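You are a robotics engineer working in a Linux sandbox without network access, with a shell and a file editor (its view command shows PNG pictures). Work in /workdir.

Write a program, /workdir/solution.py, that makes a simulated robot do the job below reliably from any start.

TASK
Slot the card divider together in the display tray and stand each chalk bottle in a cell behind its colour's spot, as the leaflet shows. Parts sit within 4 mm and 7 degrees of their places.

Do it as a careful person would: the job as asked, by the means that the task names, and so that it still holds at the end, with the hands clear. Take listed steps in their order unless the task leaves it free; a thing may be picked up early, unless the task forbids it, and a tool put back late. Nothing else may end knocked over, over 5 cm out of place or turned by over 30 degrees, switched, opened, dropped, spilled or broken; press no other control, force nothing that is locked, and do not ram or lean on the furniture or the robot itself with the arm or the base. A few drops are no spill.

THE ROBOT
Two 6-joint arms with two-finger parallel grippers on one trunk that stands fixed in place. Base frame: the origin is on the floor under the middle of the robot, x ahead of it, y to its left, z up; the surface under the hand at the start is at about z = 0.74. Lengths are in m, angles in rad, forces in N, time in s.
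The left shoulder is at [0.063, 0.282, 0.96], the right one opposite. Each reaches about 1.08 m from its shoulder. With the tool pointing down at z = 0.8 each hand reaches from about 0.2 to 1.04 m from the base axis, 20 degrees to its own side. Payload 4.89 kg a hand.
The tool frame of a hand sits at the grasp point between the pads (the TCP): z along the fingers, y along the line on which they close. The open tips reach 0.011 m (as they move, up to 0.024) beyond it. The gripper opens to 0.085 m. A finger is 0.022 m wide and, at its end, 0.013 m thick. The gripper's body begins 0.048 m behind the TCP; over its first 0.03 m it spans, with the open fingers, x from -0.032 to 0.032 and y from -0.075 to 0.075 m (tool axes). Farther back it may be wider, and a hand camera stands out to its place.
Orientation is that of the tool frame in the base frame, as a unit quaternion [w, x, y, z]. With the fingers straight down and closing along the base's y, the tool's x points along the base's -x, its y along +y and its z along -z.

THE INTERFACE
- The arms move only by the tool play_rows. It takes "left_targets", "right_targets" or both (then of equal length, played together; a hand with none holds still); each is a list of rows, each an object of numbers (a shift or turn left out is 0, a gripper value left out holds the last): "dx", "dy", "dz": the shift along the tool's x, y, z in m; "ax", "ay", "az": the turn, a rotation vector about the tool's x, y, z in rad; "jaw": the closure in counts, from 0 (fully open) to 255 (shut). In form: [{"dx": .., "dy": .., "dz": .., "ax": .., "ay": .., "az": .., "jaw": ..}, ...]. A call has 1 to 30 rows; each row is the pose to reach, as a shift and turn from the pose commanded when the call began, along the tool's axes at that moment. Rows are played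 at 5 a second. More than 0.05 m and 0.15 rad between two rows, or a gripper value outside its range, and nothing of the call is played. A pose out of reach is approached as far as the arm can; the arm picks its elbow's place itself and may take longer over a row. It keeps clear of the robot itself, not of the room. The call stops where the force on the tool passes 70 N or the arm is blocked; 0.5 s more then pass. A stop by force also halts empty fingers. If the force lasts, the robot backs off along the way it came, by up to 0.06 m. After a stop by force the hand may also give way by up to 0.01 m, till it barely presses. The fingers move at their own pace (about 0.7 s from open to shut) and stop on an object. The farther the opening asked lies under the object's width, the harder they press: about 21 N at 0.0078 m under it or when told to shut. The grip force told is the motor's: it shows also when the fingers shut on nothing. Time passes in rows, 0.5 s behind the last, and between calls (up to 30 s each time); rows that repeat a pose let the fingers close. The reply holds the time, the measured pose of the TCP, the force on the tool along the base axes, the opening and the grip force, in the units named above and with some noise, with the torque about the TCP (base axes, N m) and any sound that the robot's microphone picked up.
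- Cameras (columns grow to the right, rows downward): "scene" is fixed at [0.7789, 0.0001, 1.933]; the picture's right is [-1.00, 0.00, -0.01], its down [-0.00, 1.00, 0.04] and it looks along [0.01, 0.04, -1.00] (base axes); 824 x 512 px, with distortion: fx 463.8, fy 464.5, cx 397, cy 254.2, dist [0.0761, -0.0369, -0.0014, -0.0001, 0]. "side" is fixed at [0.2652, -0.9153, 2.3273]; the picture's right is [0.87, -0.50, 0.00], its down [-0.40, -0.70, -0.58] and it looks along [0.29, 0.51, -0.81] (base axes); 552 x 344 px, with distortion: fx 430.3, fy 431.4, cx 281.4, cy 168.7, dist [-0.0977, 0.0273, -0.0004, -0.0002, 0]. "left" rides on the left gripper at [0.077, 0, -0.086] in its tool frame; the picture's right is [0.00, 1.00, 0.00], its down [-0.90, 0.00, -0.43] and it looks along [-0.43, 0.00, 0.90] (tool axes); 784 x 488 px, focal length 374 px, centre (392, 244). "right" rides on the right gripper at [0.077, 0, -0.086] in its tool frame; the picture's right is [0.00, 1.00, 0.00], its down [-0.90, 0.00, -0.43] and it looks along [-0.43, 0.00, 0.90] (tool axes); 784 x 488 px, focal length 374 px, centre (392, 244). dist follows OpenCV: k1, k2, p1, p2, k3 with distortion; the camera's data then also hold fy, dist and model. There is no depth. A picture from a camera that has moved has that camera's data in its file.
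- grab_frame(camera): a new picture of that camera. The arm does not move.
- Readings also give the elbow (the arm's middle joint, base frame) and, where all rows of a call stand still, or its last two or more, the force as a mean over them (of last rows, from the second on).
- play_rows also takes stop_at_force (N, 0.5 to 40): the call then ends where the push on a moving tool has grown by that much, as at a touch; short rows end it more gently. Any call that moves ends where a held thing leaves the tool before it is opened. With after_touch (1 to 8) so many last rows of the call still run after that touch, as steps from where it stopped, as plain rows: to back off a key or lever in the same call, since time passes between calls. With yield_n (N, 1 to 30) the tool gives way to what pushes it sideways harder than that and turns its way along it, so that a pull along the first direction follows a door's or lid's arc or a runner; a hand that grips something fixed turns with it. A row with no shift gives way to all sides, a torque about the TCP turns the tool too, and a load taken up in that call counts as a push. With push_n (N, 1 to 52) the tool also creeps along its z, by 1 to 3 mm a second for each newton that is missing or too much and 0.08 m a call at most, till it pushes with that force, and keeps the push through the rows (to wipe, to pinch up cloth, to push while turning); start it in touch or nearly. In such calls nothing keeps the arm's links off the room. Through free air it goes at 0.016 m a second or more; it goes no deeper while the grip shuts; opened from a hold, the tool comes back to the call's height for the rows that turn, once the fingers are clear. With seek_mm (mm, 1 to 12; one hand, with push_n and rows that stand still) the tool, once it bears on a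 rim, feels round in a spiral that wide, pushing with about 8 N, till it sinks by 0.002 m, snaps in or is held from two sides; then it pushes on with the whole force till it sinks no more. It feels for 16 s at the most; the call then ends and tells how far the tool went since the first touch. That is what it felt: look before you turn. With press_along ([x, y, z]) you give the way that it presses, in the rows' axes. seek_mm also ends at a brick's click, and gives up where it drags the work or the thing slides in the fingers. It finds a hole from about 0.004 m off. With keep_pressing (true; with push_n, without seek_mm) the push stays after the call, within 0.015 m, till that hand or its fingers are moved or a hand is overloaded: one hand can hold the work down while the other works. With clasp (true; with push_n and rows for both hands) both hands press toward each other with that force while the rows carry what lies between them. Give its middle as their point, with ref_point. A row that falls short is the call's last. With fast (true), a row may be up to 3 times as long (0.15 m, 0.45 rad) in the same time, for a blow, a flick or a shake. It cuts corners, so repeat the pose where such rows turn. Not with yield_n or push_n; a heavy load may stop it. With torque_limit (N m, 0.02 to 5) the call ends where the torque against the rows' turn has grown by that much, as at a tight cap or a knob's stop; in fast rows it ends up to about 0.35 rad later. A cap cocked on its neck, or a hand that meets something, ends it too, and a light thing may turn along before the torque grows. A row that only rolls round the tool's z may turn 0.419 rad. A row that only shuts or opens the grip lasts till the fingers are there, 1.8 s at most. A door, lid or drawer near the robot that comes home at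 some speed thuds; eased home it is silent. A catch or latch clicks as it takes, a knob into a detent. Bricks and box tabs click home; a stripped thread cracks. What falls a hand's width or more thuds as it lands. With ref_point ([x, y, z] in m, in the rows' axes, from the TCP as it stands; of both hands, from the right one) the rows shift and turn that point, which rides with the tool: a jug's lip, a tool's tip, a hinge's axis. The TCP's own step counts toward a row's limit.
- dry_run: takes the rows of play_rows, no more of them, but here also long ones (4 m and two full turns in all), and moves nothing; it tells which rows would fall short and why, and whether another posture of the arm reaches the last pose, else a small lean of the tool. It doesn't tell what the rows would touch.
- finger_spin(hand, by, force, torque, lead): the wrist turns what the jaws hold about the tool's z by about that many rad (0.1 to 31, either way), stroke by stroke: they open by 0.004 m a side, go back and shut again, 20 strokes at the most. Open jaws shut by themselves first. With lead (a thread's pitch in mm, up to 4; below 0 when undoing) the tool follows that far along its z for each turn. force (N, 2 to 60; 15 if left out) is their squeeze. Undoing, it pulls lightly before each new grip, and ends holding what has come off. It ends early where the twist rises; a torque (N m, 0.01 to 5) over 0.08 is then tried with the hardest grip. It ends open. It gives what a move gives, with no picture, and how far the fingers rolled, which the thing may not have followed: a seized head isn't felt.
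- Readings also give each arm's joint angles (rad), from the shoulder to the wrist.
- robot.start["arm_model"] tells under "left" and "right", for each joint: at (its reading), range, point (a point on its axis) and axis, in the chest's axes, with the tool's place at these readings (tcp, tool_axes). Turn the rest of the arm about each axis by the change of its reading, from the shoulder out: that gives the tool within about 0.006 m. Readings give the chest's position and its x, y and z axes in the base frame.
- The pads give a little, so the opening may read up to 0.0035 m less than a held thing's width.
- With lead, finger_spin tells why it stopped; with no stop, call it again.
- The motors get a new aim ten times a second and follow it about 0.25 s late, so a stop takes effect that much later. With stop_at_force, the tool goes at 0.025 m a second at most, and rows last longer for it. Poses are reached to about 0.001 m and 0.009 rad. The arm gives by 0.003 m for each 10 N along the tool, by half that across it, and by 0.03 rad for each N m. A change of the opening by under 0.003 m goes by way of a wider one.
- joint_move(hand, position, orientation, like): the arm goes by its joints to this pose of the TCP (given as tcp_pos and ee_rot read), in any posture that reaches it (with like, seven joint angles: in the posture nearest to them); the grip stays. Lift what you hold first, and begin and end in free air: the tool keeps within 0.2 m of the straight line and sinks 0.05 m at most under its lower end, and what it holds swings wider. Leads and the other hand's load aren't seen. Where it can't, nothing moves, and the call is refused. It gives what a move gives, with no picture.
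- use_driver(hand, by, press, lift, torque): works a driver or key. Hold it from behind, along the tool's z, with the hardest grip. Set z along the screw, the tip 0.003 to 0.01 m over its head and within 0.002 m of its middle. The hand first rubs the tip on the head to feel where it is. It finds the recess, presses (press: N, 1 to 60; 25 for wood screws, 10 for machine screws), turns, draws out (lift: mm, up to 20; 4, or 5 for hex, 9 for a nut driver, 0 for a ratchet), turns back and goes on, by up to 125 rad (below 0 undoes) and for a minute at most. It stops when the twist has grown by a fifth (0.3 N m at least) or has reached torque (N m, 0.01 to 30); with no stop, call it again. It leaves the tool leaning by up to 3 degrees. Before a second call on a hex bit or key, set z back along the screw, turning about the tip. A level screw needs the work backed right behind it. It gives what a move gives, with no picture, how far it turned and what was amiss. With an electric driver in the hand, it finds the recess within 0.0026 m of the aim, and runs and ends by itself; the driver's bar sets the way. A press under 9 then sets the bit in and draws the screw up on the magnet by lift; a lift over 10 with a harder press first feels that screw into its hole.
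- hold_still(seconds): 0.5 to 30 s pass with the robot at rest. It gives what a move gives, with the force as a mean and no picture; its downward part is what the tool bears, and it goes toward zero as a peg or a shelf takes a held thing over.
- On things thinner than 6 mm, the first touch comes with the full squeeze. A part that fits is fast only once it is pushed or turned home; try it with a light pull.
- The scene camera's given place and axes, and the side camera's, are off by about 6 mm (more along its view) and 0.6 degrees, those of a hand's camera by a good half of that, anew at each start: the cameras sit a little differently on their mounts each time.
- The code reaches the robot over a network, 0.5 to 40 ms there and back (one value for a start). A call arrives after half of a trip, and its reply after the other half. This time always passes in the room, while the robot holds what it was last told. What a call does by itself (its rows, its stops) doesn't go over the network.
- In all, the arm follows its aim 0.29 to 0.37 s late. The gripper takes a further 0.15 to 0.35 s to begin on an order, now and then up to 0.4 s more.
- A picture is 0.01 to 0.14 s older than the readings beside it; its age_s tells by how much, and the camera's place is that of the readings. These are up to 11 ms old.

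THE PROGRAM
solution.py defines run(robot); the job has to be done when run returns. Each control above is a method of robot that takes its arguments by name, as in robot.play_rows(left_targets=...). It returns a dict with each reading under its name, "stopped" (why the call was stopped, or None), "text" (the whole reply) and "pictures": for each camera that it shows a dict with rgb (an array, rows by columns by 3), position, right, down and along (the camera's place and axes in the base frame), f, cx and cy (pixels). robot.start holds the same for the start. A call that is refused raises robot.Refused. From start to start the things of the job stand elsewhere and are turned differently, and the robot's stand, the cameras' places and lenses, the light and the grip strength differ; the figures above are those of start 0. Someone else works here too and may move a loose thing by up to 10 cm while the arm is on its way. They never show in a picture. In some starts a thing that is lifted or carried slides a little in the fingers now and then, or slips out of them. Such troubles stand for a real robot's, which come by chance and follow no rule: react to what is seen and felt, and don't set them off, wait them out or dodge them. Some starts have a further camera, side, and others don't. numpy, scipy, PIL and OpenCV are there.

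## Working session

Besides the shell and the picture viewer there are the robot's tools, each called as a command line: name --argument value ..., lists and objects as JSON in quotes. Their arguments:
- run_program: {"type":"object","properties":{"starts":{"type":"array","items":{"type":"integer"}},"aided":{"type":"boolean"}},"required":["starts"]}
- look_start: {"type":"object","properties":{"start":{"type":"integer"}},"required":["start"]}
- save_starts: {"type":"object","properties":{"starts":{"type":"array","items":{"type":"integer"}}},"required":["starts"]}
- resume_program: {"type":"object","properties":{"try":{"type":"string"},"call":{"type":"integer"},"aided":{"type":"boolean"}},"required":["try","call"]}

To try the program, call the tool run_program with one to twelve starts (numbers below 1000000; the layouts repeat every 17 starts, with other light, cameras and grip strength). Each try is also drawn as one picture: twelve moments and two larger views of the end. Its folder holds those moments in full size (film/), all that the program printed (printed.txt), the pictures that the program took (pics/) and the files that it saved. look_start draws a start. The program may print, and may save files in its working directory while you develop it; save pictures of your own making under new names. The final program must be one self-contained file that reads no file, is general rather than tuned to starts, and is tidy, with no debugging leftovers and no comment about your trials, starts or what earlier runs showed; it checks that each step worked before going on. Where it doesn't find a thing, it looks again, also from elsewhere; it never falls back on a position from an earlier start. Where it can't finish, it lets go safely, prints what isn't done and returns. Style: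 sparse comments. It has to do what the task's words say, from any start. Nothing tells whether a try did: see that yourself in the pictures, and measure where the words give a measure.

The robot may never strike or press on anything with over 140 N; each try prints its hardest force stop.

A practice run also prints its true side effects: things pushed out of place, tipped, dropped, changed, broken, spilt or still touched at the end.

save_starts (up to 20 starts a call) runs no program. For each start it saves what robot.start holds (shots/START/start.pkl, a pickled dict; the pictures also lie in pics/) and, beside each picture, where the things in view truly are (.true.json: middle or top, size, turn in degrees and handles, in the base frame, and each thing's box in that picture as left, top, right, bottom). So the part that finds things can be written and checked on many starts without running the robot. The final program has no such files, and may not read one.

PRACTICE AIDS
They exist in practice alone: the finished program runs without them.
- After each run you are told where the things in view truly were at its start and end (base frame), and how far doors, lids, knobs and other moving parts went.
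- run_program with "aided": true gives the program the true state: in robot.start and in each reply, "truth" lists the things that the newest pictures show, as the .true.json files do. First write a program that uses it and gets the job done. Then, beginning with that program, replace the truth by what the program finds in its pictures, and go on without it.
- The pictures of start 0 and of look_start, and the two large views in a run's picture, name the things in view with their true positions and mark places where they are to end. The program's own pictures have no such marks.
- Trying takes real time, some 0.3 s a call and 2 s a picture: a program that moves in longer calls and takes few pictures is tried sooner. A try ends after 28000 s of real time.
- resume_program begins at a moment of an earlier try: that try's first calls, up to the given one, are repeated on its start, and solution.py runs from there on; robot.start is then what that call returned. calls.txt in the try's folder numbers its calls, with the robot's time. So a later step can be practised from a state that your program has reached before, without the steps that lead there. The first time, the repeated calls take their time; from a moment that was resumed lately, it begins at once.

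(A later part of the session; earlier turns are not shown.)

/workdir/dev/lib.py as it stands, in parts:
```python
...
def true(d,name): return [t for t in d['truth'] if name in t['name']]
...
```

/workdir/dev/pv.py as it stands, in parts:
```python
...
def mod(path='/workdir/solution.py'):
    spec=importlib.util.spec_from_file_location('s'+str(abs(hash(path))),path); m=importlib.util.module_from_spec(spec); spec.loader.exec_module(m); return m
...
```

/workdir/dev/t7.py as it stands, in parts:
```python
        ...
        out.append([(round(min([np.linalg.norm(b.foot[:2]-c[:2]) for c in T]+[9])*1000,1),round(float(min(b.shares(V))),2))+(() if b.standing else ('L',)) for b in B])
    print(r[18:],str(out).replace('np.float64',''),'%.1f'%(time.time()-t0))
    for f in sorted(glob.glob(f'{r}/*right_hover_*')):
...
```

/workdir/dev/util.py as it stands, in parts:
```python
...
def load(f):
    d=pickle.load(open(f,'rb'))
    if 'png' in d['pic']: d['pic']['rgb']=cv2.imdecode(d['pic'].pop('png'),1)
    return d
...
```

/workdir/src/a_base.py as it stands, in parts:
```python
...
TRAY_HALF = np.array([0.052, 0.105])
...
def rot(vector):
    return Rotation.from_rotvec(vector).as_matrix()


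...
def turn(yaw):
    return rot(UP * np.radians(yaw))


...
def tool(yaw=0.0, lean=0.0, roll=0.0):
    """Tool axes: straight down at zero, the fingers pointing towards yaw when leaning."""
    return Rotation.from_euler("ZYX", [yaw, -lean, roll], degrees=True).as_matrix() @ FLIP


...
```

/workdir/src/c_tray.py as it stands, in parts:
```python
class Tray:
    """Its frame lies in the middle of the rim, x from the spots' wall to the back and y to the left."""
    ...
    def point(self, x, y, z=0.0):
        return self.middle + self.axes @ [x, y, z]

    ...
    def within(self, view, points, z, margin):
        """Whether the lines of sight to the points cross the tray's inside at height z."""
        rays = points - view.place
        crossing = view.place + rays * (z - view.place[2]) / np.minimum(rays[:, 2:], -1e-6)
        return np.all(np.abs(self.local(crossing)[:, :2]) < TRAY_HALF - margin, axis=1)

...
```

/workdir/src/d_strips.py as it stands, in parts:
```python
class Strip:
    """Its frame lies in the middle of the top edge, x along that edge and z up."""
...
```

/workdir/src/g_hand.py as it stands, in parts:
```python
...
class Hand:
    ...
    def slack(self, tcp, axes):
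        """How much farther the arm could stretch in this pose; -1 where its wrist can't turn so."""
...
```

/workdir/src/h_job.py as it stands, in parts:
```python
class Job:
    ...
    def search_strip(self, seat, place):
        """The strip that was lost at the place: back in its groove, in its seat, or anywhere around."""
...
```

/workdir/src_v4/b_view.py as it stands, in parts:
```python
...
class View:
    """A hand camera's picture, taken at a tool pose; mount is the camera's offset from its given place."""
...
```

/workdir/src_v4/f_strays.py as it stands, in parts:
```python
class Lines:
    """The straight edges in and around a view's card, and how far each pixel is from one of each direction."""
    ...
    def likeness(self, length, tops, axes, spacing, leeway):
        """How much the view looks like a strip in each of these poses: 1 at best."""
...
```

run_program --starts '[2,5,7,11]' --aided true

```text
start 2: the program ran to its end; ended at 517 s after 164 calls; force stops 0; side effects: none; picture: runs/045_start2/film.png
truly, at the start (base frame, m): long divider strip middle [0.942, 0.278, 0.783], turned -107.0 degrees; short divider strip middle [0.784, 0.326, 0.783], turned -107.0 degrees; short divider strip middle [0.837, 0.31, 0.783], turned -107.0 degrees; short divider strip middle [0.889, 0.294, 0.783], turned -107.0 degrees; red chalk bottle middle [0.794, -0.386, 0.795], turned 148.0 degrees; red chalk bottle middle [0.678, -0.389, 0.795], turned -8.0 degrees; yellow chalk bottle middle [0.71, -0.222, 0.795], turned -87.0 degrees; yellow chalk bottle middle [0.883, -0.358, 0.795], turned -95.0 degrees; blue chalk bottle middle [0.79, -0.229, 0.795], turned 46.0 degrees; blue chalk bottle middle [0.777, -0.309, 0.795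], turned 93.0 degrees; green chalk bottle middle [0.922, -0.219, 0.795], turned -149.0 degrees; green chalk bottle middle [0.673, -0.304, 0.795], turned -15.0 degrees; display tray middle [0.79, 0.0, 0.775], turned -90.0 degrees; grooved block middle [0.863, 0.302, 0.752], turned -107.0 degrees
truly, at the end (base frame, m): long divider strip middle [0.748, 0.0, 0.783], turned 90.0 degrees; short divider strip middle [0.784, 0.326, 0.783], turned -107.0 degrees; short divider strip middle [0.836, 0.31, 0.783], turned -107.0 degrees; short divider strip middle [0.889, 0.294, 0.783], turned -107.0 degrees; red chalk bottle middle [0.794, -0.386, 0.795], turned 148.0 degrees; red chalk bottle middle [0.678, -0.389, 0.795], turned -8.0 degrees; yellow chalk bottle middle [0.71, -0.222, 0.795], turned -87.0 degrees; yellow chalk bottle middle [0.883, -0.358, 0.795], turned -95.0 degrees; blue chalk bottle middle [0.79, -0.229, 0.795], turned 46.0 degrees; blue chalk bottle middle [0.777, -0.309, 0.795], turned 93.0 degrees; green chalk bottle middle [0.922, -0.219, 0.795], turned -149.0 degrees; green chalk bottle middle [0.673, -0.304, 0.795], turned -15.0 degrees; grooved block middle [0.863, 0.302, 0.752], turned -107.0 degrees
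DROPPED [([0.748, 0.0, 0.783], 90.0, 21)]

Not finished: a strip that slipped away was not found. Still to place: 4 of the 4 strips and 8 of the 8 bottles.

start 5: the program ran to its end; ended at 382 s after 149 calls; force stops 0; side effects: none; picture: runs/045_start5/film.png
truly, at the start (base frame, m): long divider strip middle [0.937, 0.11, 0.783], turned -97.0 degrees; short divider strip middle [0.774, 0.131, 0.783], turned -97.0 degrees; short divider strip middle [0.828, 0.124, 0.783], turned -97.0 degrees; short divider strip middle [0.883, 0.117, 0.783], turned -97.0 degrees; red chalk bottle middle [0.801, -0.5, 0.795], turned 147.0 degrees; red chalk bottle middle [0.634, -0.527, 0.795], turned 25.0 degrees; yellow chalk bottle middle [0.621, -0.295, 0.795], turned -64.0 degrees; yellow chalk bottle middle [0.908, -0.302, 0.795], turned -72.0 degrees; blue chalk bottle middle [0.718, -0.301, 0.795], turned 44.0 degrees; blue chalk bottle middle [0.805, -0.402, 0.795], turned 77.0 degrees; green chalk bottle middle [0.821, -0.299, 0.795], turned -143.0 degrees; green chalk bottle middle [0.666, -0.387, 0.795], turned -29.0 degrees; display tray middle [0.74, -0.1, 0.775], turned -90.0 degrees; grooved block middle [0.856, 0.12, 0.752], turned -97.0 degrees
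truly, at the end (base frame, m): long divider strip middle [0.74, -0.1, 0.785], turned -90.0 degrees; short divider strip middle [0.741, -0.048, 0.785], turned 0.0 degrees; short divider strip middle [0.836, 0.121, 0.783], turned -96.0 degrees; short divider strip middle [0.889, 0.116, 0.783], turned -96.0 degrees; red chalk bottle middle [0.801, -0.5, 0.795], turned 147.0 degrees; red chalk bottle middle [0.634, -0.527, 0.795], turned 25.0 degrees; yellow chalk bottle middle [0.621, -0.295, 0.795], turned -64.0 degrees; yellow chalk bottle middle [0.908, -0.302, 0.795], turned -72.0 degrees; blue chalk bottle middle [0.718, -0.301, 0.795], turned 44.0 degrees; blue chalk bottle middle [0.805, -0.402, 0.795], turned 77.0 degrees; green chalk bottle middle [0.821, -0.299, 0.795], turned -143.0 degrees; green chalk bottle middle [0.666, -0.387, 0.795], turned -29.0 degrees
DROPPED [([0.737, -0.1, 0.799], -91.0, 18)]
search plan lift over back
Not finished: practice ends here. Still to place: 2 of the 4 strips and 8 of the 8 bottles.

start 7: the program ran to its end; ended at 553 s after 176 calls; force stops 0; side effects: none; picture: runs/045_start7/film.png
truly, at the start (base frame, m): long divider strip middle [0.9, 0.141, 0.783], turned -108.0 degrees; short divider strip middle [0.743, 0.191, 0.783], turned -108.0 degrees; short divider strip middle [0.795, 0.174, 0.783], turned -108.0 degrees; short divider strip middle [0.848, 0.157, 0.783], turned -108.0 degrees; red chalk bottle middle [0.844, -0.527, 0.795], turned 142.0 degrees; red chalk bottle middle [0.662, -0.485, 0.795], turned 9.0 degrees; yellow chalk bottle middle [0.643, -0.335, 0.795], turned -95.0 degrees; yellow chalk bottle middle [0.843, -0.4, 0.795], turned -55.0 degrees; blue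 chalk bottle middle [0.735, -0.319, 0.795], turned 34.0 degrees; blue chalk bottle middle [0.741, -0.4, 0.795], turned 82.0 degrees; green chalk bottle middle [0.909, -0.286, 0.795], turned 41.0 degrees; green chalk bottle middle [0.66, -0.41, 0.795], turned -43.0 degrees; grooved block middle [0.822, 0.166, 0.752], turned -108.0 degrees; display tray middle [0.74, -0.1, 0.775], turned -90.0 degrees
truly, at the end (base frame, m): long divider strip middle [0.725, -0.1, 0.751], turned -90.0 degrees; short divider strip middle [0.743, 0.191, 0.783], turned -108.0 degrees; short divider strip middle [0.795, 0.174, 0.783], turned -108.0 degrees; short divider strip middle [0.848, 0.157, 0.783], turned -108.0 degrees; red chalk bottle middle [0.844, -0.527, 0.795], turned 142.0 degrees; red chalk bottle middle [0.662, -0.485, 0.795], turned 9.0 degrees; yellow chalk bottle middle [0.643, -0.335, 0.795], turned -95.0 degrees; yellow chalk bottle middle [0.843, -0.4, 0.795], turned -55.0 degrees; blue chalk bottle middle [0.735, -0.319, 0.795], turned 34.0 degrees; blue chalk bottle middle [0.741, -0.4, 0.795], turned 82.0 degrees; green chalk bottle middle [0.909, -0.286, 0.795], turned 41.0 degrees; green chalk bottle middle [0.66, -0.41, 0.795], turned -43.0 degrees
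DROPPED [([0.725, -0.1, 0.751], -90.0, 90)]

Not finished: a strip that slipped away was not found. Still to place: 4 of the 4 strips and 8 of the 8 bottles.

start 11: the program ran to its end; ended at 528 s after 174 calls; force stops 0; side effects: none; picture: runs/045_start11/film.png
truly, at the start (base frame, m): long divider strip middle [0.959, 0.239, 0.783], turned -65.0 degrees; short divider strip middle [0.81, 0.17, 0.783], turned -65.0 degrees; short divider strip middle [0.859, 0.193, 0.783], turned -65.0 degrees; short divider strip middle [0.909, 0.216, 0.783], turned -65.0 degrees; red chalk bottle middle [0.878, -0.489, 0.795], turned 140.0 degrees; red chalk bottle middle [0.789, -0.539, 0.795], turned 6.0 degrees; yellow chalk bottle middle [0.676, -0.282, 0.795], turned -118.0 degrees; yellow chalk bottle middle [0.867, -0.411, 0.795], turned 75.0 degrees; blue chalk bottle middle [0.766, -0.315, 0.795], turned 32.0 degrees; blue chalk bottle middle [0.786, -0.443, 0.795], turned 105.0 degrees; green chalk bottle middle [0.948, -0.328, 0.795], turned -166.0 degrees; green chalk bottle middle [0.703, -0.409, 0.795], turned -37.0 degrees; display tray middle [0.79, -0.1, 0.775], turned -90.0 degrees; grooved block middle [0.884, 0.204, 0.752], turned -65.0 degrees
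truly, at the end (base frame, m): long divider strip middle [0.754, -0.099, 0.78], turned -90.0 degrees; short divider strip middle [0.81, 0.17, 0.783], turned -65.0 degrees; short divider strip middle [0.859, 0.193, 0.783], turned -65.0 degrees; short divider strip middle [0.909, 0.216, 0.783], turned -65.0 degrees; red chalk bottle middle [0.878, -0.489, 0.795], turned 140.0 degrees; red chalk bottle middle [0.789, -0.539, 0.795], turned 6.0 degrees; yellow chalk bottle middle [0.676, -0.282, 0.795], turned -118.0 degrees; yellow chalk bottle middle [0.867, -0.411, 0.795], turned 75.0 degrees; blue chalk bottle middle [0.766, -0.315, 0.795], turned 32.0 degrees; blue chalk bottle middle [0.786, -0.443, 0.795], turned 105.0 degrees; green chalk bottle middle [0.948, -0.328, 0.795], turned -166.0 degrees; green chalk bottle middle [0.703, -0.409, 0.795], turned -37.0 degrees
DROPPED [([0.756, -0.1, 0.78], -90.0, 34)]
search plan! prop
Not finished: a strip that slipped away was not found. Still to place: 4 of the 4 strips and 8 of the 8 bottles.
```

```bash
cd /workdir; for s in 2 7 11; do echo == $s; grep -v "^TEXT" runs/045_start$s/log.txt | cut -c1-330 | tail -14; ls runs/045_start$s/*.pkl | wc -l; done; cat dev/util.py dev/pv.py dev/sheet.py
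```

```text
== 2
call 38 set_long_strip/carry_strip/take_strip/pinch grip True 0.0027
grip 99.3 long divider strip 0.0027 20.1 [73. 20. -0.] [ 9.5  0.4 32.8]
call 42 feel set_long_strip/carry_strip aim [0.7899 0.0022 0.8155] thing ([0.79, 0.0, 0.887], 90.0, 0, [0.852, 0.922]) tcp [0.7902 0.0024 0.9208]
MOVED 116.4 set_long_strip/carry_strip/feel_down long divider strip [0.768, -0.001, 0.838] [0.748, 0.0, 0.783] 90.0 90.0 21 R [0.6204, -0.4498, 1.0399] L [0.7793, 0.0012, 0.8704]
DROPPED call 47 [([0.748, 0.0, 0.783], 90.0, 21)]
>> search_strip call 49 (Strip(207 mid [ 0.7899 -0.0001  0.7851] yaw -90 pitch 0 tilt 0), [0.779 0.002 0.921])
Not finished: a strip that slipped away was not found. Still to place: 4 of the 4 strips and 8 of the 8 bottles.
aim errors [0.6455 0.6833 0.7024] [1.4836 1.731  1.3441] cpu 133 clock 516.6 calls 164 pics 67
67
== 7
call 38 set_long_strip/carry_strip/take_strip/pinch grip True 0.0027
grip 100.5 long divider strip 0.0027 30.1 [-108.   20.   -0.] [ 8.8 -0.5 33.3]
call 41 feel set_long_strip/carry_strip aim [ 0.74   -0.0956  0.8151] thing ([0.739, -0.099, 0.885], -90.0, 0, [0.849, 0.921]) tcp [ 0.7387 -0.0954  0.9193]
SLID 110.1 after 9.6 s dz 0.048 long divider strip [ 1.6 -0.1 -4.9] [0.758, -0.1, 0.827] -90.0 9 [0.791, 0.863] 0.0027
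MOVED 111.8 set_long_strip/carry_strip/feel_down long divider strip [0.758, -0.1, 0.827] [0.725, -0.1, 0.751] -90.0 -90.0 90 R [0.6196, -0.4494, 1.0398] L [0.7514, -0.0963, 0.8658]
DROPPED call 46 [([0.725, -0.1, 0.751], -90.0, 90)]
>> search_strip call 48 (Strip(207 mid [ 0.74   -0.0998  0.7851] yaw -90 pitch 0 tilt 0), [ 0.7509 -0.0952  0.9146])
Not finished: a strip that slipped away was not found. Still to place: 4 of the 4 strips and 8 of the 8 bottles.
aim errors [0.4779 0.4871 0.5267] [1.1442 1.0258 1.2165] cpu 150 clock 553.4 calls 176 pics 72
72
== 11
grip 98.5 long divider strip 0.0029 23.5 [-65.  20.  -0.] [ 8.4  0.1 32.7]
call 41 feel set_long_strip/carry_strip aim [ 0.7897 -0.0967  0.8146] thing ([0.791, -0.101, 0.884], -90.0, 0, [0.849, 0.919]) tcp [ 0.7904 -0.0974  0.9181]
MOVED 110.3 set_long_strip/carry_strip/feel_down long divider strip [0.768, -0.1, 0.85] [0.756, -0.1, 0.78] -90.0 -90.0 34 R [0.6203, -0.4495, 1.0408] L [0.7756, -0.0967, 0.8833]
DROPPED call 46 [([0.756, -0.1, 0.78], -90.0, 34)]
>> search_strip call 48 (Strip(207 mid [ 0.7897 -0.1002  0.7852] yaw -90 pitch 0 tilt 0), [ 0.7754 -0.0963  0.9334])
<< search_strip call 73 Strip(207 mid [ 0.7565 -0.0993  0.7815] yaw 90 pitch -0 tilt 40) [('long ', [0.756, -0.1, 0.78], -90.0, 34), ('short', [0.81, 0.17, 0.783], -65.0, 0), ('short', [0.859, 0.193, 0.783], -65.0, 0), ('short', [0.909, 0.216, 0.783], -65.0, 0)]
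>> plan_lift call 73 (Strip(207 mid [ 0.7565 -0.0993  0.7815] yaw 90 pitch -0 tilt 40), array)
<< plan_lift call 73 None [('long ', [0.756, -0.1, 0.78], -90.0, 34), ('short', [0.81, 0.17, 0.783], -65.0, 0), ('short', [0.859, 0.193, 0.783], -65.0, 0), ('short', [0.909, 0.216, 0.783], -65.0, 0)]
>> prop_up call 73 (Strip(207 mid [ 0.7565 -0.0993  0.7815] yaw 90 pitch -0 tilt 40), array)
STOP 206.6 set_long_strip/carry_strip/take_stray/prop_up/drag stopped in row 19 (left hand): the force on the to L [0.7512, -0.096, 0.8203] R [0.6198, -0.4499, 1.0401]
<< prop_up call 78 True [('long ', [0.754, -0.099, 0.78], -90.0, 32), ('short', [0.81, 0.17, 0.783], -65.0, 0), ('short', [0.859, 0.193, 0.783], -65.0, 0), ('short', [0.909, 0.216, 0.783], -65.0, 0)]
>> search_strip call 78 (Strip(207 mid [ 0.7897 -0.1002  0.7852] yaw -90 pitch 0 tilt 0), [ 0.8158 -0.0961  0.829 ])
Not finished: a strip that slipped away was not found. Still to place: 4 of the 4 strips and 8 of the 8 bottles.
aim errors [0.4286 0.3929 4.06  ] [0.9212 0.902  1.0511] cpu 145 clock 527.9 calls 174 pics 69
69
import pickle, cv2, numpy as np, glob, os
def load(f):
    d=pickle.load(open(f,'rb'))
    if 'png' in d['pic']: d['pic']['rgb']=cv2.imdecode(d['pic'].pop('png'),1)
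    return d
def sheet(ims,out,cols=3,scale=1.0,labels=None):
    ims=[cv2.resize(np.ascontiguousarray(i),None,fx=scale,fy=scale,interpolation=cv2.INTER_AREA if scale<1 else cv2.INTER_CUBIC) for i in ims]
    h=max(i.shape[0] for i in ims); w=max(i.shape[1] for i in ims)
    rows=(len(ims)+cols-1)//cols; S=np.zeros((rows*h,cols*w,3),np.uint8)
    for k,i in enumerate(ims):
        if i.ndim==2: i=np.dstack([i]*3)
        i=i[:,:,::-1].copy()
        if labels: cv2.putText(i,str(labels[k]),(5,15),0,0.5,(255,0,255),1)
        S[k//cols*h:k//cols*h+i.shape[0],k%cols*w:k%cols*w+i.shape[1]]=i
    cv2.imwrite(out,S)
if __name__=='__main__':
    import sys
    fs=sys.argv[4:]
    sheet([load(f)['pic']['rgb'] for f in fs],sys.argv[1],int(sys.argv[2]),float(sys.argv[3]),[f.replace('runs/','')[:-4] for f in fs])
import sys, json, glob, os, importlib.util, numpy as np, cv2
sys.path.insert(0,'/workdir/dev')
from util import sheet
def mod(path='/workdir/solution.py'):
    spec=importlib.util.spec_from_file_location('s'+str(abs(hash(path))),path); m=importlib.util.module_from_spec(spec); spec.loader.exec_module(m); return m
def view(S,f,width=0.085,mount=np.zeros(6)):
    p=json.load(open(f[:-4]+'.json')); p['rgb']=cv2.imread(f)[:,:,::-1].copy()
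    axes=S.camera_axes(p).T@S.LENS_AXES
    v=S.View(p,np.array(p['position'])-axes@S.LENS,axes,width,mount); v.raw=p['rgb']; return v
def cast(v):
    b=cv2.GaussianBlur(v.raw.astype(np.float32),(0,0),0.7)
    g=np.log(np.median(b[b[...,1]>40],axis=0))*0
    r=np.median((np.log(b+1e-3)-np.log(v.rgb+1e-6))[b.min(axis=2)>20],axis=0)
    return r-r[1]
import sys,glob,os
from PIL import Image, ImageDraw
run,lo,hi,out=sys.argv[1],int(sys.argv[2]),int(sys.argv[3]),sys.argv[4]
fs=[f for f in sorted(glob.glob(f'runs/{run}/pics/*.png')) if lo<=int(os.path.basename(f)[:3])<=hi]
w,h=245,152;cols=7
o=Image.new('RGB',(w*cols,h*((len(fs)+cols-1)//cols)))
for i,f in enumerate(fs):
    m=Image.open(f).convert('RGB').resize((w,h));ImageDraw.Draw(m).text((3,3),os.path.basename(f)[:-4],fill=(255,255,0))
    o.paste(m,(w*(i%cols),h*(i//cols)))
o.save(out)
```

```bash
cd /workdir; ls runs/045_start2/*.pkl | tr '\n' ' '; cat src/b_view.py
```

```text
runs/045_start2/001_right_measure_tray.pkl runs/045_start2/002_right_measure_tray.pkl runs/045_start2/003_right_measure_tray.pkl runs/045_start2/004_right_measure_tray.pkl runs/045_start2/005_right_measure_tray.pkl runs/045_start2/006_right_measure_tray.pkl runs/045_start2/007_left_measure_tray.pkl runs/045_start2/008_left_measure_tray.pkl runs/045_start2/009_left_measure_tray.pkl runs/045_start2/010_left_measure_tray.pkl runs/045_start2/011_left_measure_tray.pkl runs/045_start2/012_left_search_block.pkl runs/045_start2/013_left_take_strip.pkl runs/045_start2/014_left_take_strip.pkl runs/045_start2/015_left_feel_down.pkl runs/045_start2/016_left_search_strip.pkl runs/045_start2/017_left_search_strip.pkl runs/045_start2/018_left_search_strip.pkl runs/045_start2/019_left_search_strip.pkl runs/045_start2/020_left_search_strip.pkl runs/045_start2/021_left_search_strip.pkl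 runs/045_start2/022_left_search_strip.pkl runs/045_start2/023_left_search_strip.pkl runs/045_start2/024_left_search_strip.pkl runs/045_start2/025_left_search_strip.pkl runs/045_start2/026_left_search_strip.pkl runs/045_start2/027_left_search_strip.pkl runs/045_start2/028_left_search_strip.pkl runs/045_start2/029_left_search_strip.pkl runs/045_start2/030_left_search_strip.pkl runs/045_start2/031_left_search_strip.pkl runs/045_start2/032_left_search_strip.pkl runs/045_start2/033_left_search_strip.pkl runs/045_start2/034_left_search_strip.pkl runs/045_start2/035_left_search_strip.pkl runs/045_start2/036_left_search_strip.pkl runs/045_start2/037_left_search_strip.pkl runs/045_start2/038_left_search_strip.pkl runs/045_start2/039_left_search_strip.pkl runs/045_start2/040_left_search_strip.pkl runs/045_start2/041_left_search_strip.pkl runs/045_start2/042_left_search_strip.pkl runs/045_start2/043_left_search_strip.pkl runs/045_start2/044_left_search_strip.pkl runs/045_start2/045_left_search_strip.pkl runs/045_start2/046_left_search_strip.pkl runs/045_start2/047_left_search_strip.pkl runs/045_start2/048_left_search_strip.pkl runs/045_start2/049_left_search_strip.pkl runs/045_start2/050_left_search_strip.pkl runs/045_start2/051_left_search_strip.pkl runs/045_start2/052_left_search_strip.pkl runs/045_start2/053_left_search_strip.pkl runs/045_start2/054_left_search_strip.pkl runs/045_start2/055_left_search_strip.pkl runs/045_start2/056_left_search_strip.pkl runs/045_start2/057_left_search_strip.pkl runs/045_start2/058_left_search_strip.pkl runs/045_start2/059_left_search_strip.pkl runs/045_start2/060_left_search_strip.pkl runs/045_start2/061_left_search_strip.pkl runs/045_start2/062_left_search_strip.pkl runs/045_start2/063_left_search_strip.pkl runs/045_start2/064_left_search_strip.pkl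 runs/045_start2/065_left_search_strip.pkl runs/045_start2/066_left_search_strip.pkl runs/045_start2/067_left_search_strip.pkl # Hue as the angle of (log red/green, log blue/green), its leeway, and the least and most chroma.
PAINTS = {"red": (-3, 20, 0.5, 9), "yellow": (-80, 11, 0.65, 9), "green": (-147, 25, 0.35, 9),
          "blue": (127, 25, 0.4, 9), "brown": (-55, 13, 0.22, 0.9)}
OPPONENTS = {"red": (1, -0.5, -0.5), "yellow": (0.5, 0.5, -1), "green": (-0.7, 1, -0.3),
             "blue": (-0.7, -0.3, 1), "brown": (1, 0, -1)}


def camera_axes(picture):
    return Rotation.from_matrix(np.array([picture[k] for k in ("right", "down", "along")], float)).as_matrix()


def commonest(values, radius):
    return values[np.argmax(cKDTree(values).query_ball_point(values, radius, return_length=True))]


class View:
    """A hand camera's picture, taken at a tool pose; mount is the camera's offset from its given place."""

    def __init__(self, picture, tcp, axes, width, mount, casts):
        self.tcp, self.tool_axes, self.width = tcp, axes, width
        self.focal = picture["f"]
        self.middle = np.array([picture["cx"], picture["cy"]]) - 0.5
        rgb = np.asarray(picture["rgb"])
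        self.shape = rgb.shape[:2]
        self.set_mount(np.zeros(6) if mount is None else mount)
        hidden = self.render([tcp + part @ axes.T for part in finger_boxes(width)])
        grow = 25 if mount is None else 7
        self.free = cv2.dilate(hidden.astype(np.uint8), np.ones((grow, grow), np.uint8)) == 0
        self._balance(cv2.GaussianBlur(rgb.astype(np.float32), (0, 0), 0.7), casts)
        light = self.rgb @ np.array([0.3, 0.4, 0.3], np.float32)
        self.cache = {"light": light, "shade": 40 * np.log(light + 10)}

    def set_mount(self, mount):
        self.mount = np.array(mount)
        self.place = self.tcp + self.tool_axes @ (LENS + mount[:3])
        self.axes = rot(mount[3:]) @ LENS_AXES @ self.tool_axes.T

    def _balance(self, rgb, casts):
        """Takes out the colour cast, starting from the camera's earlier ones or else from the commonest tint."""
        some = np.log(rgb[::4, ::4][self.free[::4, ::4]] + 6)
        some = some[some[:, 1] > np.log(35)] if (some[:, 1] > np.log(35)).any() else some
        tint = some - some[:, 1:2]
        self.cast = np.median(casts, axis=0) if casts else commonest(tint[::10], 0.04)
        for radius in (0.2, 0.15, 0.08):
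            grey = np.linalg.norm(tint - self.cast, axis=1) < radius
            if grey.sum() > 100:
                self.cast = np.median(tint[grey], axis=0)
        self.rgb = rgb * (np.exp(-self.cast) * 110 / np.exp(np.median(some[:, 1]))).astype(np.float32)

    def channel(self, name):
        if name not in self.cache:
            self.cache[name] = self.rgb @ np.array(OPPONENTS[name], np.float32)
        return self.cache[name]

    def mask(self, paint):
        if "hue" not in self.cache:
            log = np.log(cv2.GaussianBlur(self.rgb, (0, 0), 0.8) + 6)
            a, b = log[..., 0] - log[..., 1], log[..., 2] - log[..., 1]
            self.cache["hue"] = np.degrees(np.arctan2(b, a)), np.hypot(a, b)
        if ("mask", paint) not in self.cache:
            hue, chroma = self.cache["hue"]
            aim, leeway, least, most = PAINTS[paint]
            found = (np.abs(wrap(hue - aim)) < leeway) & (chroma > least) & (chroma < most) & self.free
            speck = np.ones((3, 3), np.uint8)
            self.cache["mask", paint] = cv2.morphologyEx(found.astype(np.uint8), cv2.MORPH_OPEN, speck) > 0
        return self.cache["mask", paint]

    def votes(self, paint):
        """1 where the colour shows, -1 where it doesn't, 0 where another bottle or a finger may hide it."""
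        if ("votes", paint) not in self.cache:
            others = np.any([self.mask(other) for other in COLOURS if other != paint], axis=0)
            votes = np.where(self.mask(paint), 1.0, np.where(others | ~self.free, 0.0, -1.0))
            self.cache["votes", paint] = cv2.GaussianBlur(votes.astype(np.float32), (0, 0), 1.5)
        return self.cache["votes", paint]

    def pixel(self, points):
        local = (np.asarray(points) - self.place) @ self.axes.T
        return local[..., :2] / np.maximum(local[..., 2:], 0.005) * self.focal + self.middle

    def rays(self, pixels):
        xy = (np.asarray(pixels, float) - self.middle) / self.focal
        return unit(np.concatenate([xy, np.ones_like(xy[..., :1])], axis=-1) @ self.axes)

    def on_level(self, pixels, z):
        rays = self.rays(pixels)
        return self.place + rays * (z - self.place[2]) / np.minimum(rays[..., 2:], -1e-3)

    def sees(self, points, border=3):
        u, v = np.moveaxis(np.rint(self.pixel(points)).astype(int), -1, 0)
        rows, columns = self.shape
        inside = (u >= border) & (u < columns - border) & (v >= border) & (v < rows - border)
        return inside & self.free[np.clip(v, 0, rows - 1), np.clip(u, 0, columns - 1)]

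    def sample(self, image, pixels):
        pixels = np.asarray(pixels, np.float32)
        grid = pixels.reshape(len(pixels), -1, 2)
        values = cv2.remap(np.asarray(image, np.float32), grid, None, cv2.INTER_LINEAR, borderMode=cv2.BORDER_REPLICATE)
        return values.reshape(pixels.shape[:-1])

    def render(self, bodies, shrink=1, window=None):
        """The silhouette of convex bodies, each given by its corners."""
        left, top, right, bottom = window or (0, 0, -(-self.shape[1] // shrink), -(-self.shape[0] // shrink))
        image = np.zeros((bottom - top, right - left), np.uint8)
        for corners in bodies:
            pixels = np.clip(self.pixel(corners) / shrink - (left, top), -4000, 4000)
            cv2.fillConvexPoly(image, cv2.convexHull(np.rint(pixels * 16).astype(np.int32)), 1, shift=4)
        return image > 0

    def blobs(self, paint, least_area, z, bridge=1):
        """Patches of a colour, each with its pixels and where they would lie at height z."""
        mask = self.mask(paint)
        count, labels = cv2.connectedComponents(cv2.dilate(mask.astype(np.uint8), np.ones((bridge, bridge), np.uint8)))
        labels[~mask] = 0
        found = []
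        for label in np.flatnonzero(np.bincount(labels.ravel(), minlength=count) > 20):
            if label:
                pixels = np.argwhere(labels == label)[:, ::-1]
                points = self.on_level(pixels, z)
                middle = np.median(points, axis=0)
                area = len(pixels) * (np.linalg.norm(middle - self.place) / self.focal) ** 2
                if area > least_area and 0.4 < middle[0] < 1.35 and abs(middle[1]) < 0.9:
                    found.append((labels == label, points))
        return found


class Edge:
    """Model points on an edge, with the channel that is higher towards the inner points."""

    def __init__(self, view, points, tangents, inner, channel, usable=True):
        self.view, self.channel = view, channel
        self.pixels = view.pixel(points)
        self.points, self.tangents, self.inner, self.usable = points, tangents, inner, usable

    def response(self, grid, along, normals):
        image = self.view.channel(self.channel)
        ahead, behind = (np.mean([self.view.sample(image, grid + (k * along + side * normals)[:, None])
                                  for k in (-1.5, 0, 1.5)], axis=0) for side in (0.5, -0.5))
        return (ahead - behind - 1.5) / 4

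    def search(self, reach):
        """Where the edge lies near each point, its normal, how clear it is and whether it should show."""
        view = self.view
        along = unit(view.pixel(self.points + 1e-4 * self.tangents) - self.pixels)
        normals = along[:, ::-1] * [1, -1]
        normals *= np.where(np.sum(normals * (view.pixel(self.inner) - self.pixels), axis=1) < 0, -1, 1)[:, None]
        steps = np.arange(-reach - 0.5, reach + 0.51, 0.5)
        value = self.response(self.pixels[:, None] + steps[:, None] * normals[:, None], along, normals)
        peaks = (value[:, 1:-1] >= value[:, :-2]) & (value[:, 1:-1] >= value[:, 2:])
        score = value[:, 1:-1] * peaks * np.exp(-0.5 * (steps[1:-1] / reach) ** 2)
        best, rows = score.argmax(axis=1) + 1, np.arange(len(value))
        before, top, after = (value[rows, best + k] for k in (-1, 0, 1))
        offset = steps[best] + 0.25 * np.clip((before - after) / np.minimum(before - 2 * top + after, -1e-6), -1, 1)
        wanted = view.sees(self.points) & self.usable
        weight = np.clip(top, 0, 1) * (score.max(axis=1) > 0) * wanted
        return self.pixels + offset[:, None] * normals, normals, weight, wanted


class Crest(Edge):
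    """Points a millimetre apart along a card's cut edge, which is known by its stripes."""

    def response(self, grid, along, normals):
        view = self.view
        width = np.abs(np.sum((view.pixel(self.inner) - self.pixels) * normals, axis=1))
        shade = np.mean([view.sample(view.channel("shade"), grid + (k * width[:, None] * normals)[:, None])
                         for k in np.linspace(-0.4, 0.4, 5)], axis=0) / 40
        ripple = gaussian_filter1d(shade, 0.6, axis=0) - gaussian_filter1d(shade, 2.5, axis=0)
        seen = (view.sees(self.points) & self.usable)[:, None]
        energy = gaussian_filter1d(np.minimum(np.abs(ripple), 0.15) * seen, 6, axis=0)
        return (energy - 0.015) / 0.02


def line(a, b, count, trim=0.04):
    points = a + np.linspace(trim, 1 - trim, count)[:, None] * (b - a)
    return points, np.tile(unit(b - a), (count, 1))


def fit_edges(model, guess, spread, reaches):
    """Moves the parameters till model(parameters) lies on the pictures' edges.

    Gives the parameters, their standard errors and the share of the visible edge points that agree.
    """
    guess, spread = np.array(guess, float), np.array(spread, float)
    x = guess.copy()
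    for reach in reaches:
        marks, normals, weight, wanted = (np.concatenate(part) for part in zip(*[e.search(reach) for e in model(x)]))

        def misses(at):
            return np.sum((np.concatenate([e.pixels for e in model(at)]) - marks) * normals, axis=1)

        start = misses(x)
        slopes = np.stack([(misses(x + 0.01 * step) - start) / 0.01 for step in np.diag(spread)], axis=1)
        change, miss = np.zeros(len(x)), start
        for scale in np.geomspace(reach, max(0.5, reach / 6), 6):
            trust = weight / (1 + (miss / scale) ** 2) ** 2
            normal = slopes.T @ (slopes * trust[:, None]) + np.eye(len(x))
            change = -np.linalg.solve(normal, slopes.T @ (trust * start) + (x - guess) / spread)
            miss = start + slopes @ change
        x = x + change * spread
    agreeing = np.sum((np.abs(miss) < 1.2) & (weight > 0.1)) / max(wanted.sum(), 12)
    return x, np.sqrt(np.diag(np.linalg.inv(normal))) * spread, agreeing


def climb(score, start, steps, halvings=3):
    x, steps = np.array(start, float), np.array(steps, float)
    best = score(x)
    for _ in range(halvings + 1):
        for _ in range(25):
            before, moves = best, np.diag(steps)[steps > 0]
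            for step in np.vstack([moves, -moves]):
                value = score(x + step)
                if value > best:
                    x, best = x + step, value
            if best == before:
                break
        steps = steps / 2
    return best, x


def overlap(a, b):
    return np.count_nonzero(a & b) / max(np.count_nonzero(a | b), 1)
```

```bash
cd /workdir; python3 dev/util.py dev/o.png 4 0.5 runs/045_start2/01[6-9]*.pkl runs/045_start2/02[0-3]*.pkl runs/045_start7/01[6-9]*.pkl runs/045_start7/02[0-3]*.pkl
```

```text
(no output)
```

View /workdir/dev/o.png

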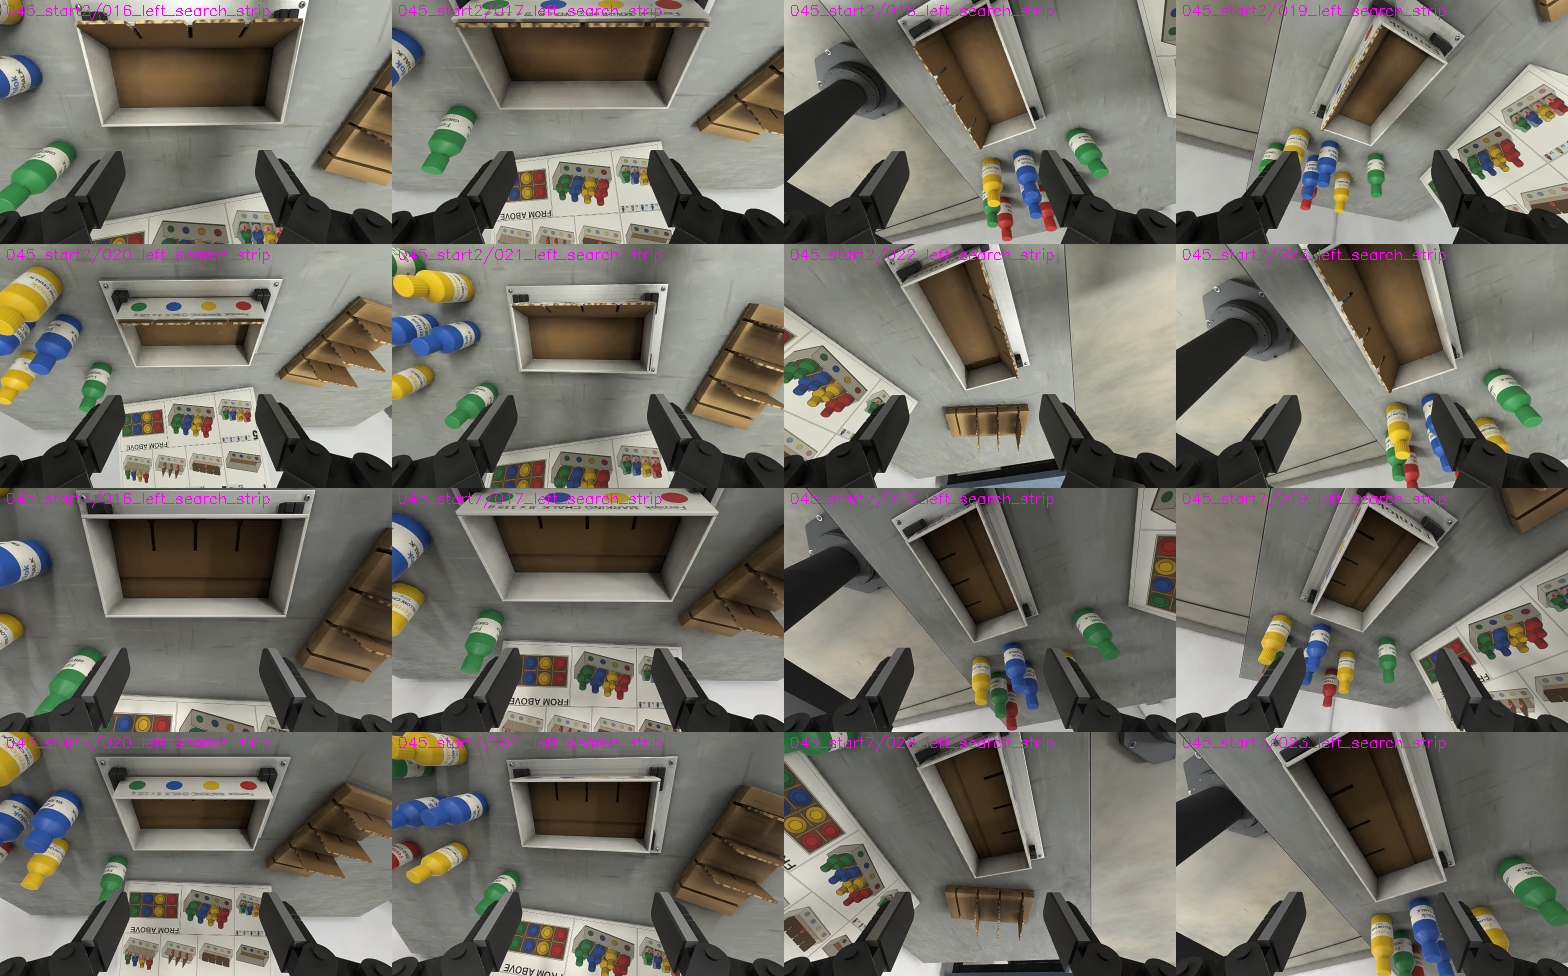

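```bash
cd /workdir; cat > dev/k1.py <<'EOF'
import sys,glob; sys.path.insert(0,'/workdir/dev')
from pv import *; from util import load
S=mod()
np.set_printoptions(precision=3,suppress=True,linewidth=200)
def views(files):
    out=[];casts=[]
    for f in files:
        d=load(f); v=S.View(d['pic'],d['p'],d['R'],d['w'],d['mount'],casts); casts.append(v.cast); out.append(v)
    return out,d
def tray_of(run):
    T=[t for f in sorted(glob.glob(f'runs/{run}/00*.pkl')) for t in load(f)['truth'] if 'tray' in t['name']][-1]
    return S.Tray(*T['centre'][:2])
def poses(tray):
    for side in (1,-1):
        for gap in np.arange(0.0,0.103,0.002):
            tilt=max(np.arctan2(gap,S.TRAY_DEPTH),np.arcsin(min(1,gap/S.STRIP_HEIGHT))*(gap>0.0445))
            axes=S.turn(tray.yaw+90*side)@S.rot([tilt,0,0])
            foot=tray.point(side*(S.TRAY_HALF[0]-gap-0.0015*np.cos(tilt)),0,-S.TRAY_DEPTH+0.0015*np.sin(tilt))
            yield S.Strip(S.LONG,foot+S.STRIP_HEIGHT*axes[:,2],axes)
def occlude(v,tray):
    sees=v.sees
    def f(p,border=3):
        q=p.reshape(-1,3)
        ok=(q[:,2]>S.RIM)|tray.within(v,q,S.RIM,0.0)
        return sees(p,border)&ok.reshape(p.shape[:-1])
    v.sees=f
if __name__=='__main__':
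  for run in sys.argv[1:]:
    F=sorted(glob.glob(f'runs/{run}/*search_strip.pkl'))
    V,d=views(F[:7]); tray=tray_of(run)
    t=[t for t in d['truth'] if 'long' in t['name']][0]
    for v in V: occlude(v,tray)
    P=[S.Lines(v) for v in V]
    C=list(poses(tray))
    for name,Q in (('near2',P[:2]),('far5',P[2:]),('all',P)):
      for lee in (3,1.5):
        sc=np.mean([p.likeness(S.LONG,np.array([c.top for c in C]),np.array([c.axes for c in C]),0.004,lee) for p in Q],axis=0)
        o=np.argsort(-sc)[:4]
        print(run,name,lee,'true',t['centre'],t['tilt'],[(round(sc[k],2),round(C[k].middle[0],3),round(np.degrees(np.arccos(C[k].axes[2,2]))*np.sign(C[k].axes[0,2]))) for k in o])
EOF
python3 dev/k1.py 045_start2 045_start7 045_start11 045_start5 042_start121 2>&1 | sed 's/np.float64//g'
```

```text
045_start2 near2 3 true [0.748, 0.0, 0.783] 21 [((0.66), (0.749), -24), ((0.63), (0.747), -20), ((0.62), (0.748), -22), ((0.6), (0.746), -18)]
045_start2 near2 1.5 true [0.748, 0.0, 0.783] 21 [((0.52), (0.747), -20), ((0.5), (0.748), -22), ((0.47), (0.746), -18), ((0.46), (0.749), -24)]
045_start2 far5 3 true [0.748, 0.0, 0.783] 21 [((0.7), (0.747), -20), ((0.68), (0.748), -22), ((0.67), (0.746), -18), ((0.61), (0.749), -24)]
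045_start2 far5 1.5 true [0.748, 0.0, 0.783] 21 [((0.55), (0.747), -20), ((0.52), (0.748), -22), ((0.5), (0.746), -18), ((0.44), (0.75), -26)]
045_start2 all 3 true [0.748, 0.0, 0.783] 21 [((0.68), (0.747), -20), ((0.66), (0.748), -22), ((0.65), (0.746), -18), ((0.62), (0.749), -24)]
045_start2 all 1.5 true [0.748, 0.0, 0.783] 21 [((0.54), (0.747), -20), ((0.52), (0.748), -22), ((0.49), (0.746), -18), ((0.45), (0.749), -24)]
045_start7 near2 3 true [0.725, -0.1, 0.751] 90 [((0.69), (0.725), -90), ((0.66), (0.723), -90), ((0.63), (0.729), -90), ((0.58), (0.727), -90)]
045_start7 near2 1.5 true [0.725, -0.1, 0.751] 90 [((0.59), (0.725), -90), ((0.54), (0.729), -90), ((0.54), (0.723), -90), ((0.44), (0.727), -90)]
045_start7 far5 3 true [0.725, -0.1, 0.751] 90 [((0.68), (0.725), -90), ((0.66), (0.729), -90), ((0.62), (0.731), -90), ((0.62), (0.727), -90)]
045_start7 far5 1.5 true [0.725, -0.1, 0.751] 90 [((0.62), (0.725), -90), ((0.56), (0.729), -90), ((0.51), (0.727), -90), ((0.51), (0.723), -90)]
045_start7 all 3 true [0.725, -0.1, 0.751] 90 [((0.68), (0.725), -90), ((0.66), (0.729), -90), ((0.62), (0.723), -90), ((0.61), (0.731), -90)]
045_start7 all 1.5 true [0.725, -0.1, 0.751] 90 [((0.61), (0.725), -90), ((0.56), (0.729), -90), ((0.52), (0.723), -90), ((0.49), (0.727), -90)]
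045_start11 near2 3 true [0.756, -0.1, 0.78] 34 [((0.88), (0.756), -34), ((0.82), (0.755), -32), ((0.75), (0.757), -35), ((0.7), (0.753), -31)]
045_start11 near2 1.5 true [0.756, -0.1, 0.78] 34 [((0.77), (0.756), -34), ((0.65), (0.755), -32), ((0.57), (0.757), -35), ((0.53), (0.753), -31)]
045_start11 far5 3 true [0.756, -0.1, 0.78] 34 [((0.71), (0.756), -34), ((0.7), (0.757), -35), ((0.67), (0.758), -37), ((0.66), (0.755), -32)]
045_start11 far5 1.5 true [0.756, -0.1, 0.78] 34 [((0.59), (0.756), -34), ((0.58), (0.757), -35), ((0.55), (0.758), -37), ((0.51), (0.755), -32)]
045_start11 all 3 true [0.756, -0.1, 0.78] 34 [((0.76), (0.756), -34), ((0.71), (0.757), -35), ((0.7), (0.755), -32), ((0.65), (0.758), -37)]
045_start11 all 1.5 true [0.756, -0.1, 0.78] 34 [((0.64), (0.756), -34), ((0.58), (0.757), -35), ((0.55), (0.755), -32), ((0.51), (0.758), -37)]
045_start5 near2 3 true [0.737, -0.1, 0.799] 18 [((0.26), (0.723), -90), ((0.25), (0.745), 90), ((0.25), (0.737), 90), ((0.23), (0.755), 90)]
045_start5 near2 1.5 true [0.737, -0.1, 0.799] 18 [((0.22), (0.723), -90), ((0.18), (0.737), 90), ((0.16), (0.737), -90), ((0.16), (0.722), -76)]
045_start5 far5 3 true [0.737, -0.1, 0.799] 18 [((0.3), (0.757), 90), ((0.3), (0.755), 90), ((0.29), (0.706), -34), ((0.28), (0.755), -90)]
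045_start5 far5 1.5 true [0.737, -0.1, 0.799] 18 [((0.23), (0.706), -34), ((0.23), (0.755), 90), ((0.23), (0.729), -90), ((0.23), (0.755), -90)]
045_start5 all 3 true [0.737, -0.1, 0.799] 18 [((0.28), (0.755), 90), ((0.28), (0.757), 90), ((0.26), (0.755), -90), ((0.25), (0.741), 90)]
045_start5 all 1.5 true [0.737, -0.1, 0.799] 18 [((0.21), (0.755), 90), ((0.2), (0.755), -90), ((0.19), (0.757), 90), ((0.19), (0.729), -90)]
042_start121 near2 3 true [0.805, -0.001, 0.751] 90 [((0.81), (0.805), 90), ((0.69), (0.803), 90), ((0.63), (0.807), 90), ((0.57), (0.805), -90)]
042_start121 near2 1.5 true [0.805, -0.001, 0.751] 90 [((0.68), (0.805), 90), ((0.48), (0.805), -90), ((0.47), (0.803), 90), ((0.43), (0.807), 90)]
042_start121 far5 3 true [0.805, -0.001, 0.751] 90 [((0.84), (0.805), 90), ((0.76), (0.803), 90), ((0.72), (0.807), 90), ((0.61), (0.801), 90)]
042_start121 far5 1.5 true [0.805, -0.001, 0.751] 90 [((0.75), (0.805), 90), ((0.58), (0.803), 90), ((0.57), (0.807), 90), ((0.54), (0.805), -90)]
042_start121 all 3 true [0.805, -0.001, 0.751] 90 [((0.83), (0.805), 90), ((0.74), (0.803), 90), ((0.7), (0.807), 90), ((0.6), (0.801), 90)]
042_start121 all 1.5 true [0.805, -0.001, 0.751] 90 [((0.73), (0.805), 90), ((0.55), (0.803), 90), ((0.53), (0.807), 90), ((0.52), (0.805), -90)]
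```

```bash
cd /workdir; cat > dev/k2.py <<'EOF'
import sys,glob,json; sys.path.insert(0,'/workdir/dev')
from pv import *
S=mod()
T=set()
for f in glob.glob('shots/*/pics/*scene*.true.json'):
    d=json.load(open(f)); d=d if isinstance(d,list) else d.get('truth',d.get('things'))
    for t in d:
        if 'tray' in t['name']: T.add(tuple(np.round(t['centre'][:2],2)))
print(sorted(T))
class H(S.Hand):
    def __init__(s,side): s.sign=1 if side=='left' else -1; s.shoulder=np.array([0.06,0.42*s.sign,0.96])
for x,y in sorted(T):
    row=[]
    for side in ('left','right'):
        h=H(side)
        for lean in (-10,0,10):
            row.append(round(1000*min(h.slack(np.array([x+dx,y,z]),S.tool(0,lean)) for dx in (-0.04,0.04) for z in (0.775,0.87))))
    print(x,y,row)
EOF
python3 dev/k2.py | sed 's/np.float64//g'
```

```text
[((0.74), (-0.15)), ((0.74), (-0.1)), ((0.74), (-0.05)), ((0.74), (0.0)), ((0.74), (0.05)), ((0.79), (-0.1)), ((0.79), (-0.05)), ((0.79), (0.0)), ((0.79), (0.05)), ((0.84), (-0.1)), ((0.84), (0.05))]
0.74 -0.15 [-43, -7, 28, 98, 141, 183]
0.74 -0.1 [-14, 23, 59, 80, 123, 164]
0.74 -0.05 [12, 51, 89, 60, 101, 141]
0.74 0.0 [37, 77, 116, 37, 77, 116]
0.74 0.05 [60, 101, 141, 12, 51, 89]
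0.79 -0.1 [-56, -17, 19, 34, 77, 118]
0.79 -0.05 [-30, 9, 47, 15, 57, 97]
0.79 0.0 [-6, 34, 73, -6, 34, 73]
0.79 0.05 [15, 57, 97, -30, 9, 47]
0.84 -0.1 [-98, -59, -22, -12, 31, 72]
0.84 0.05 [-30, 12, 52, -73, -33, 5]
```

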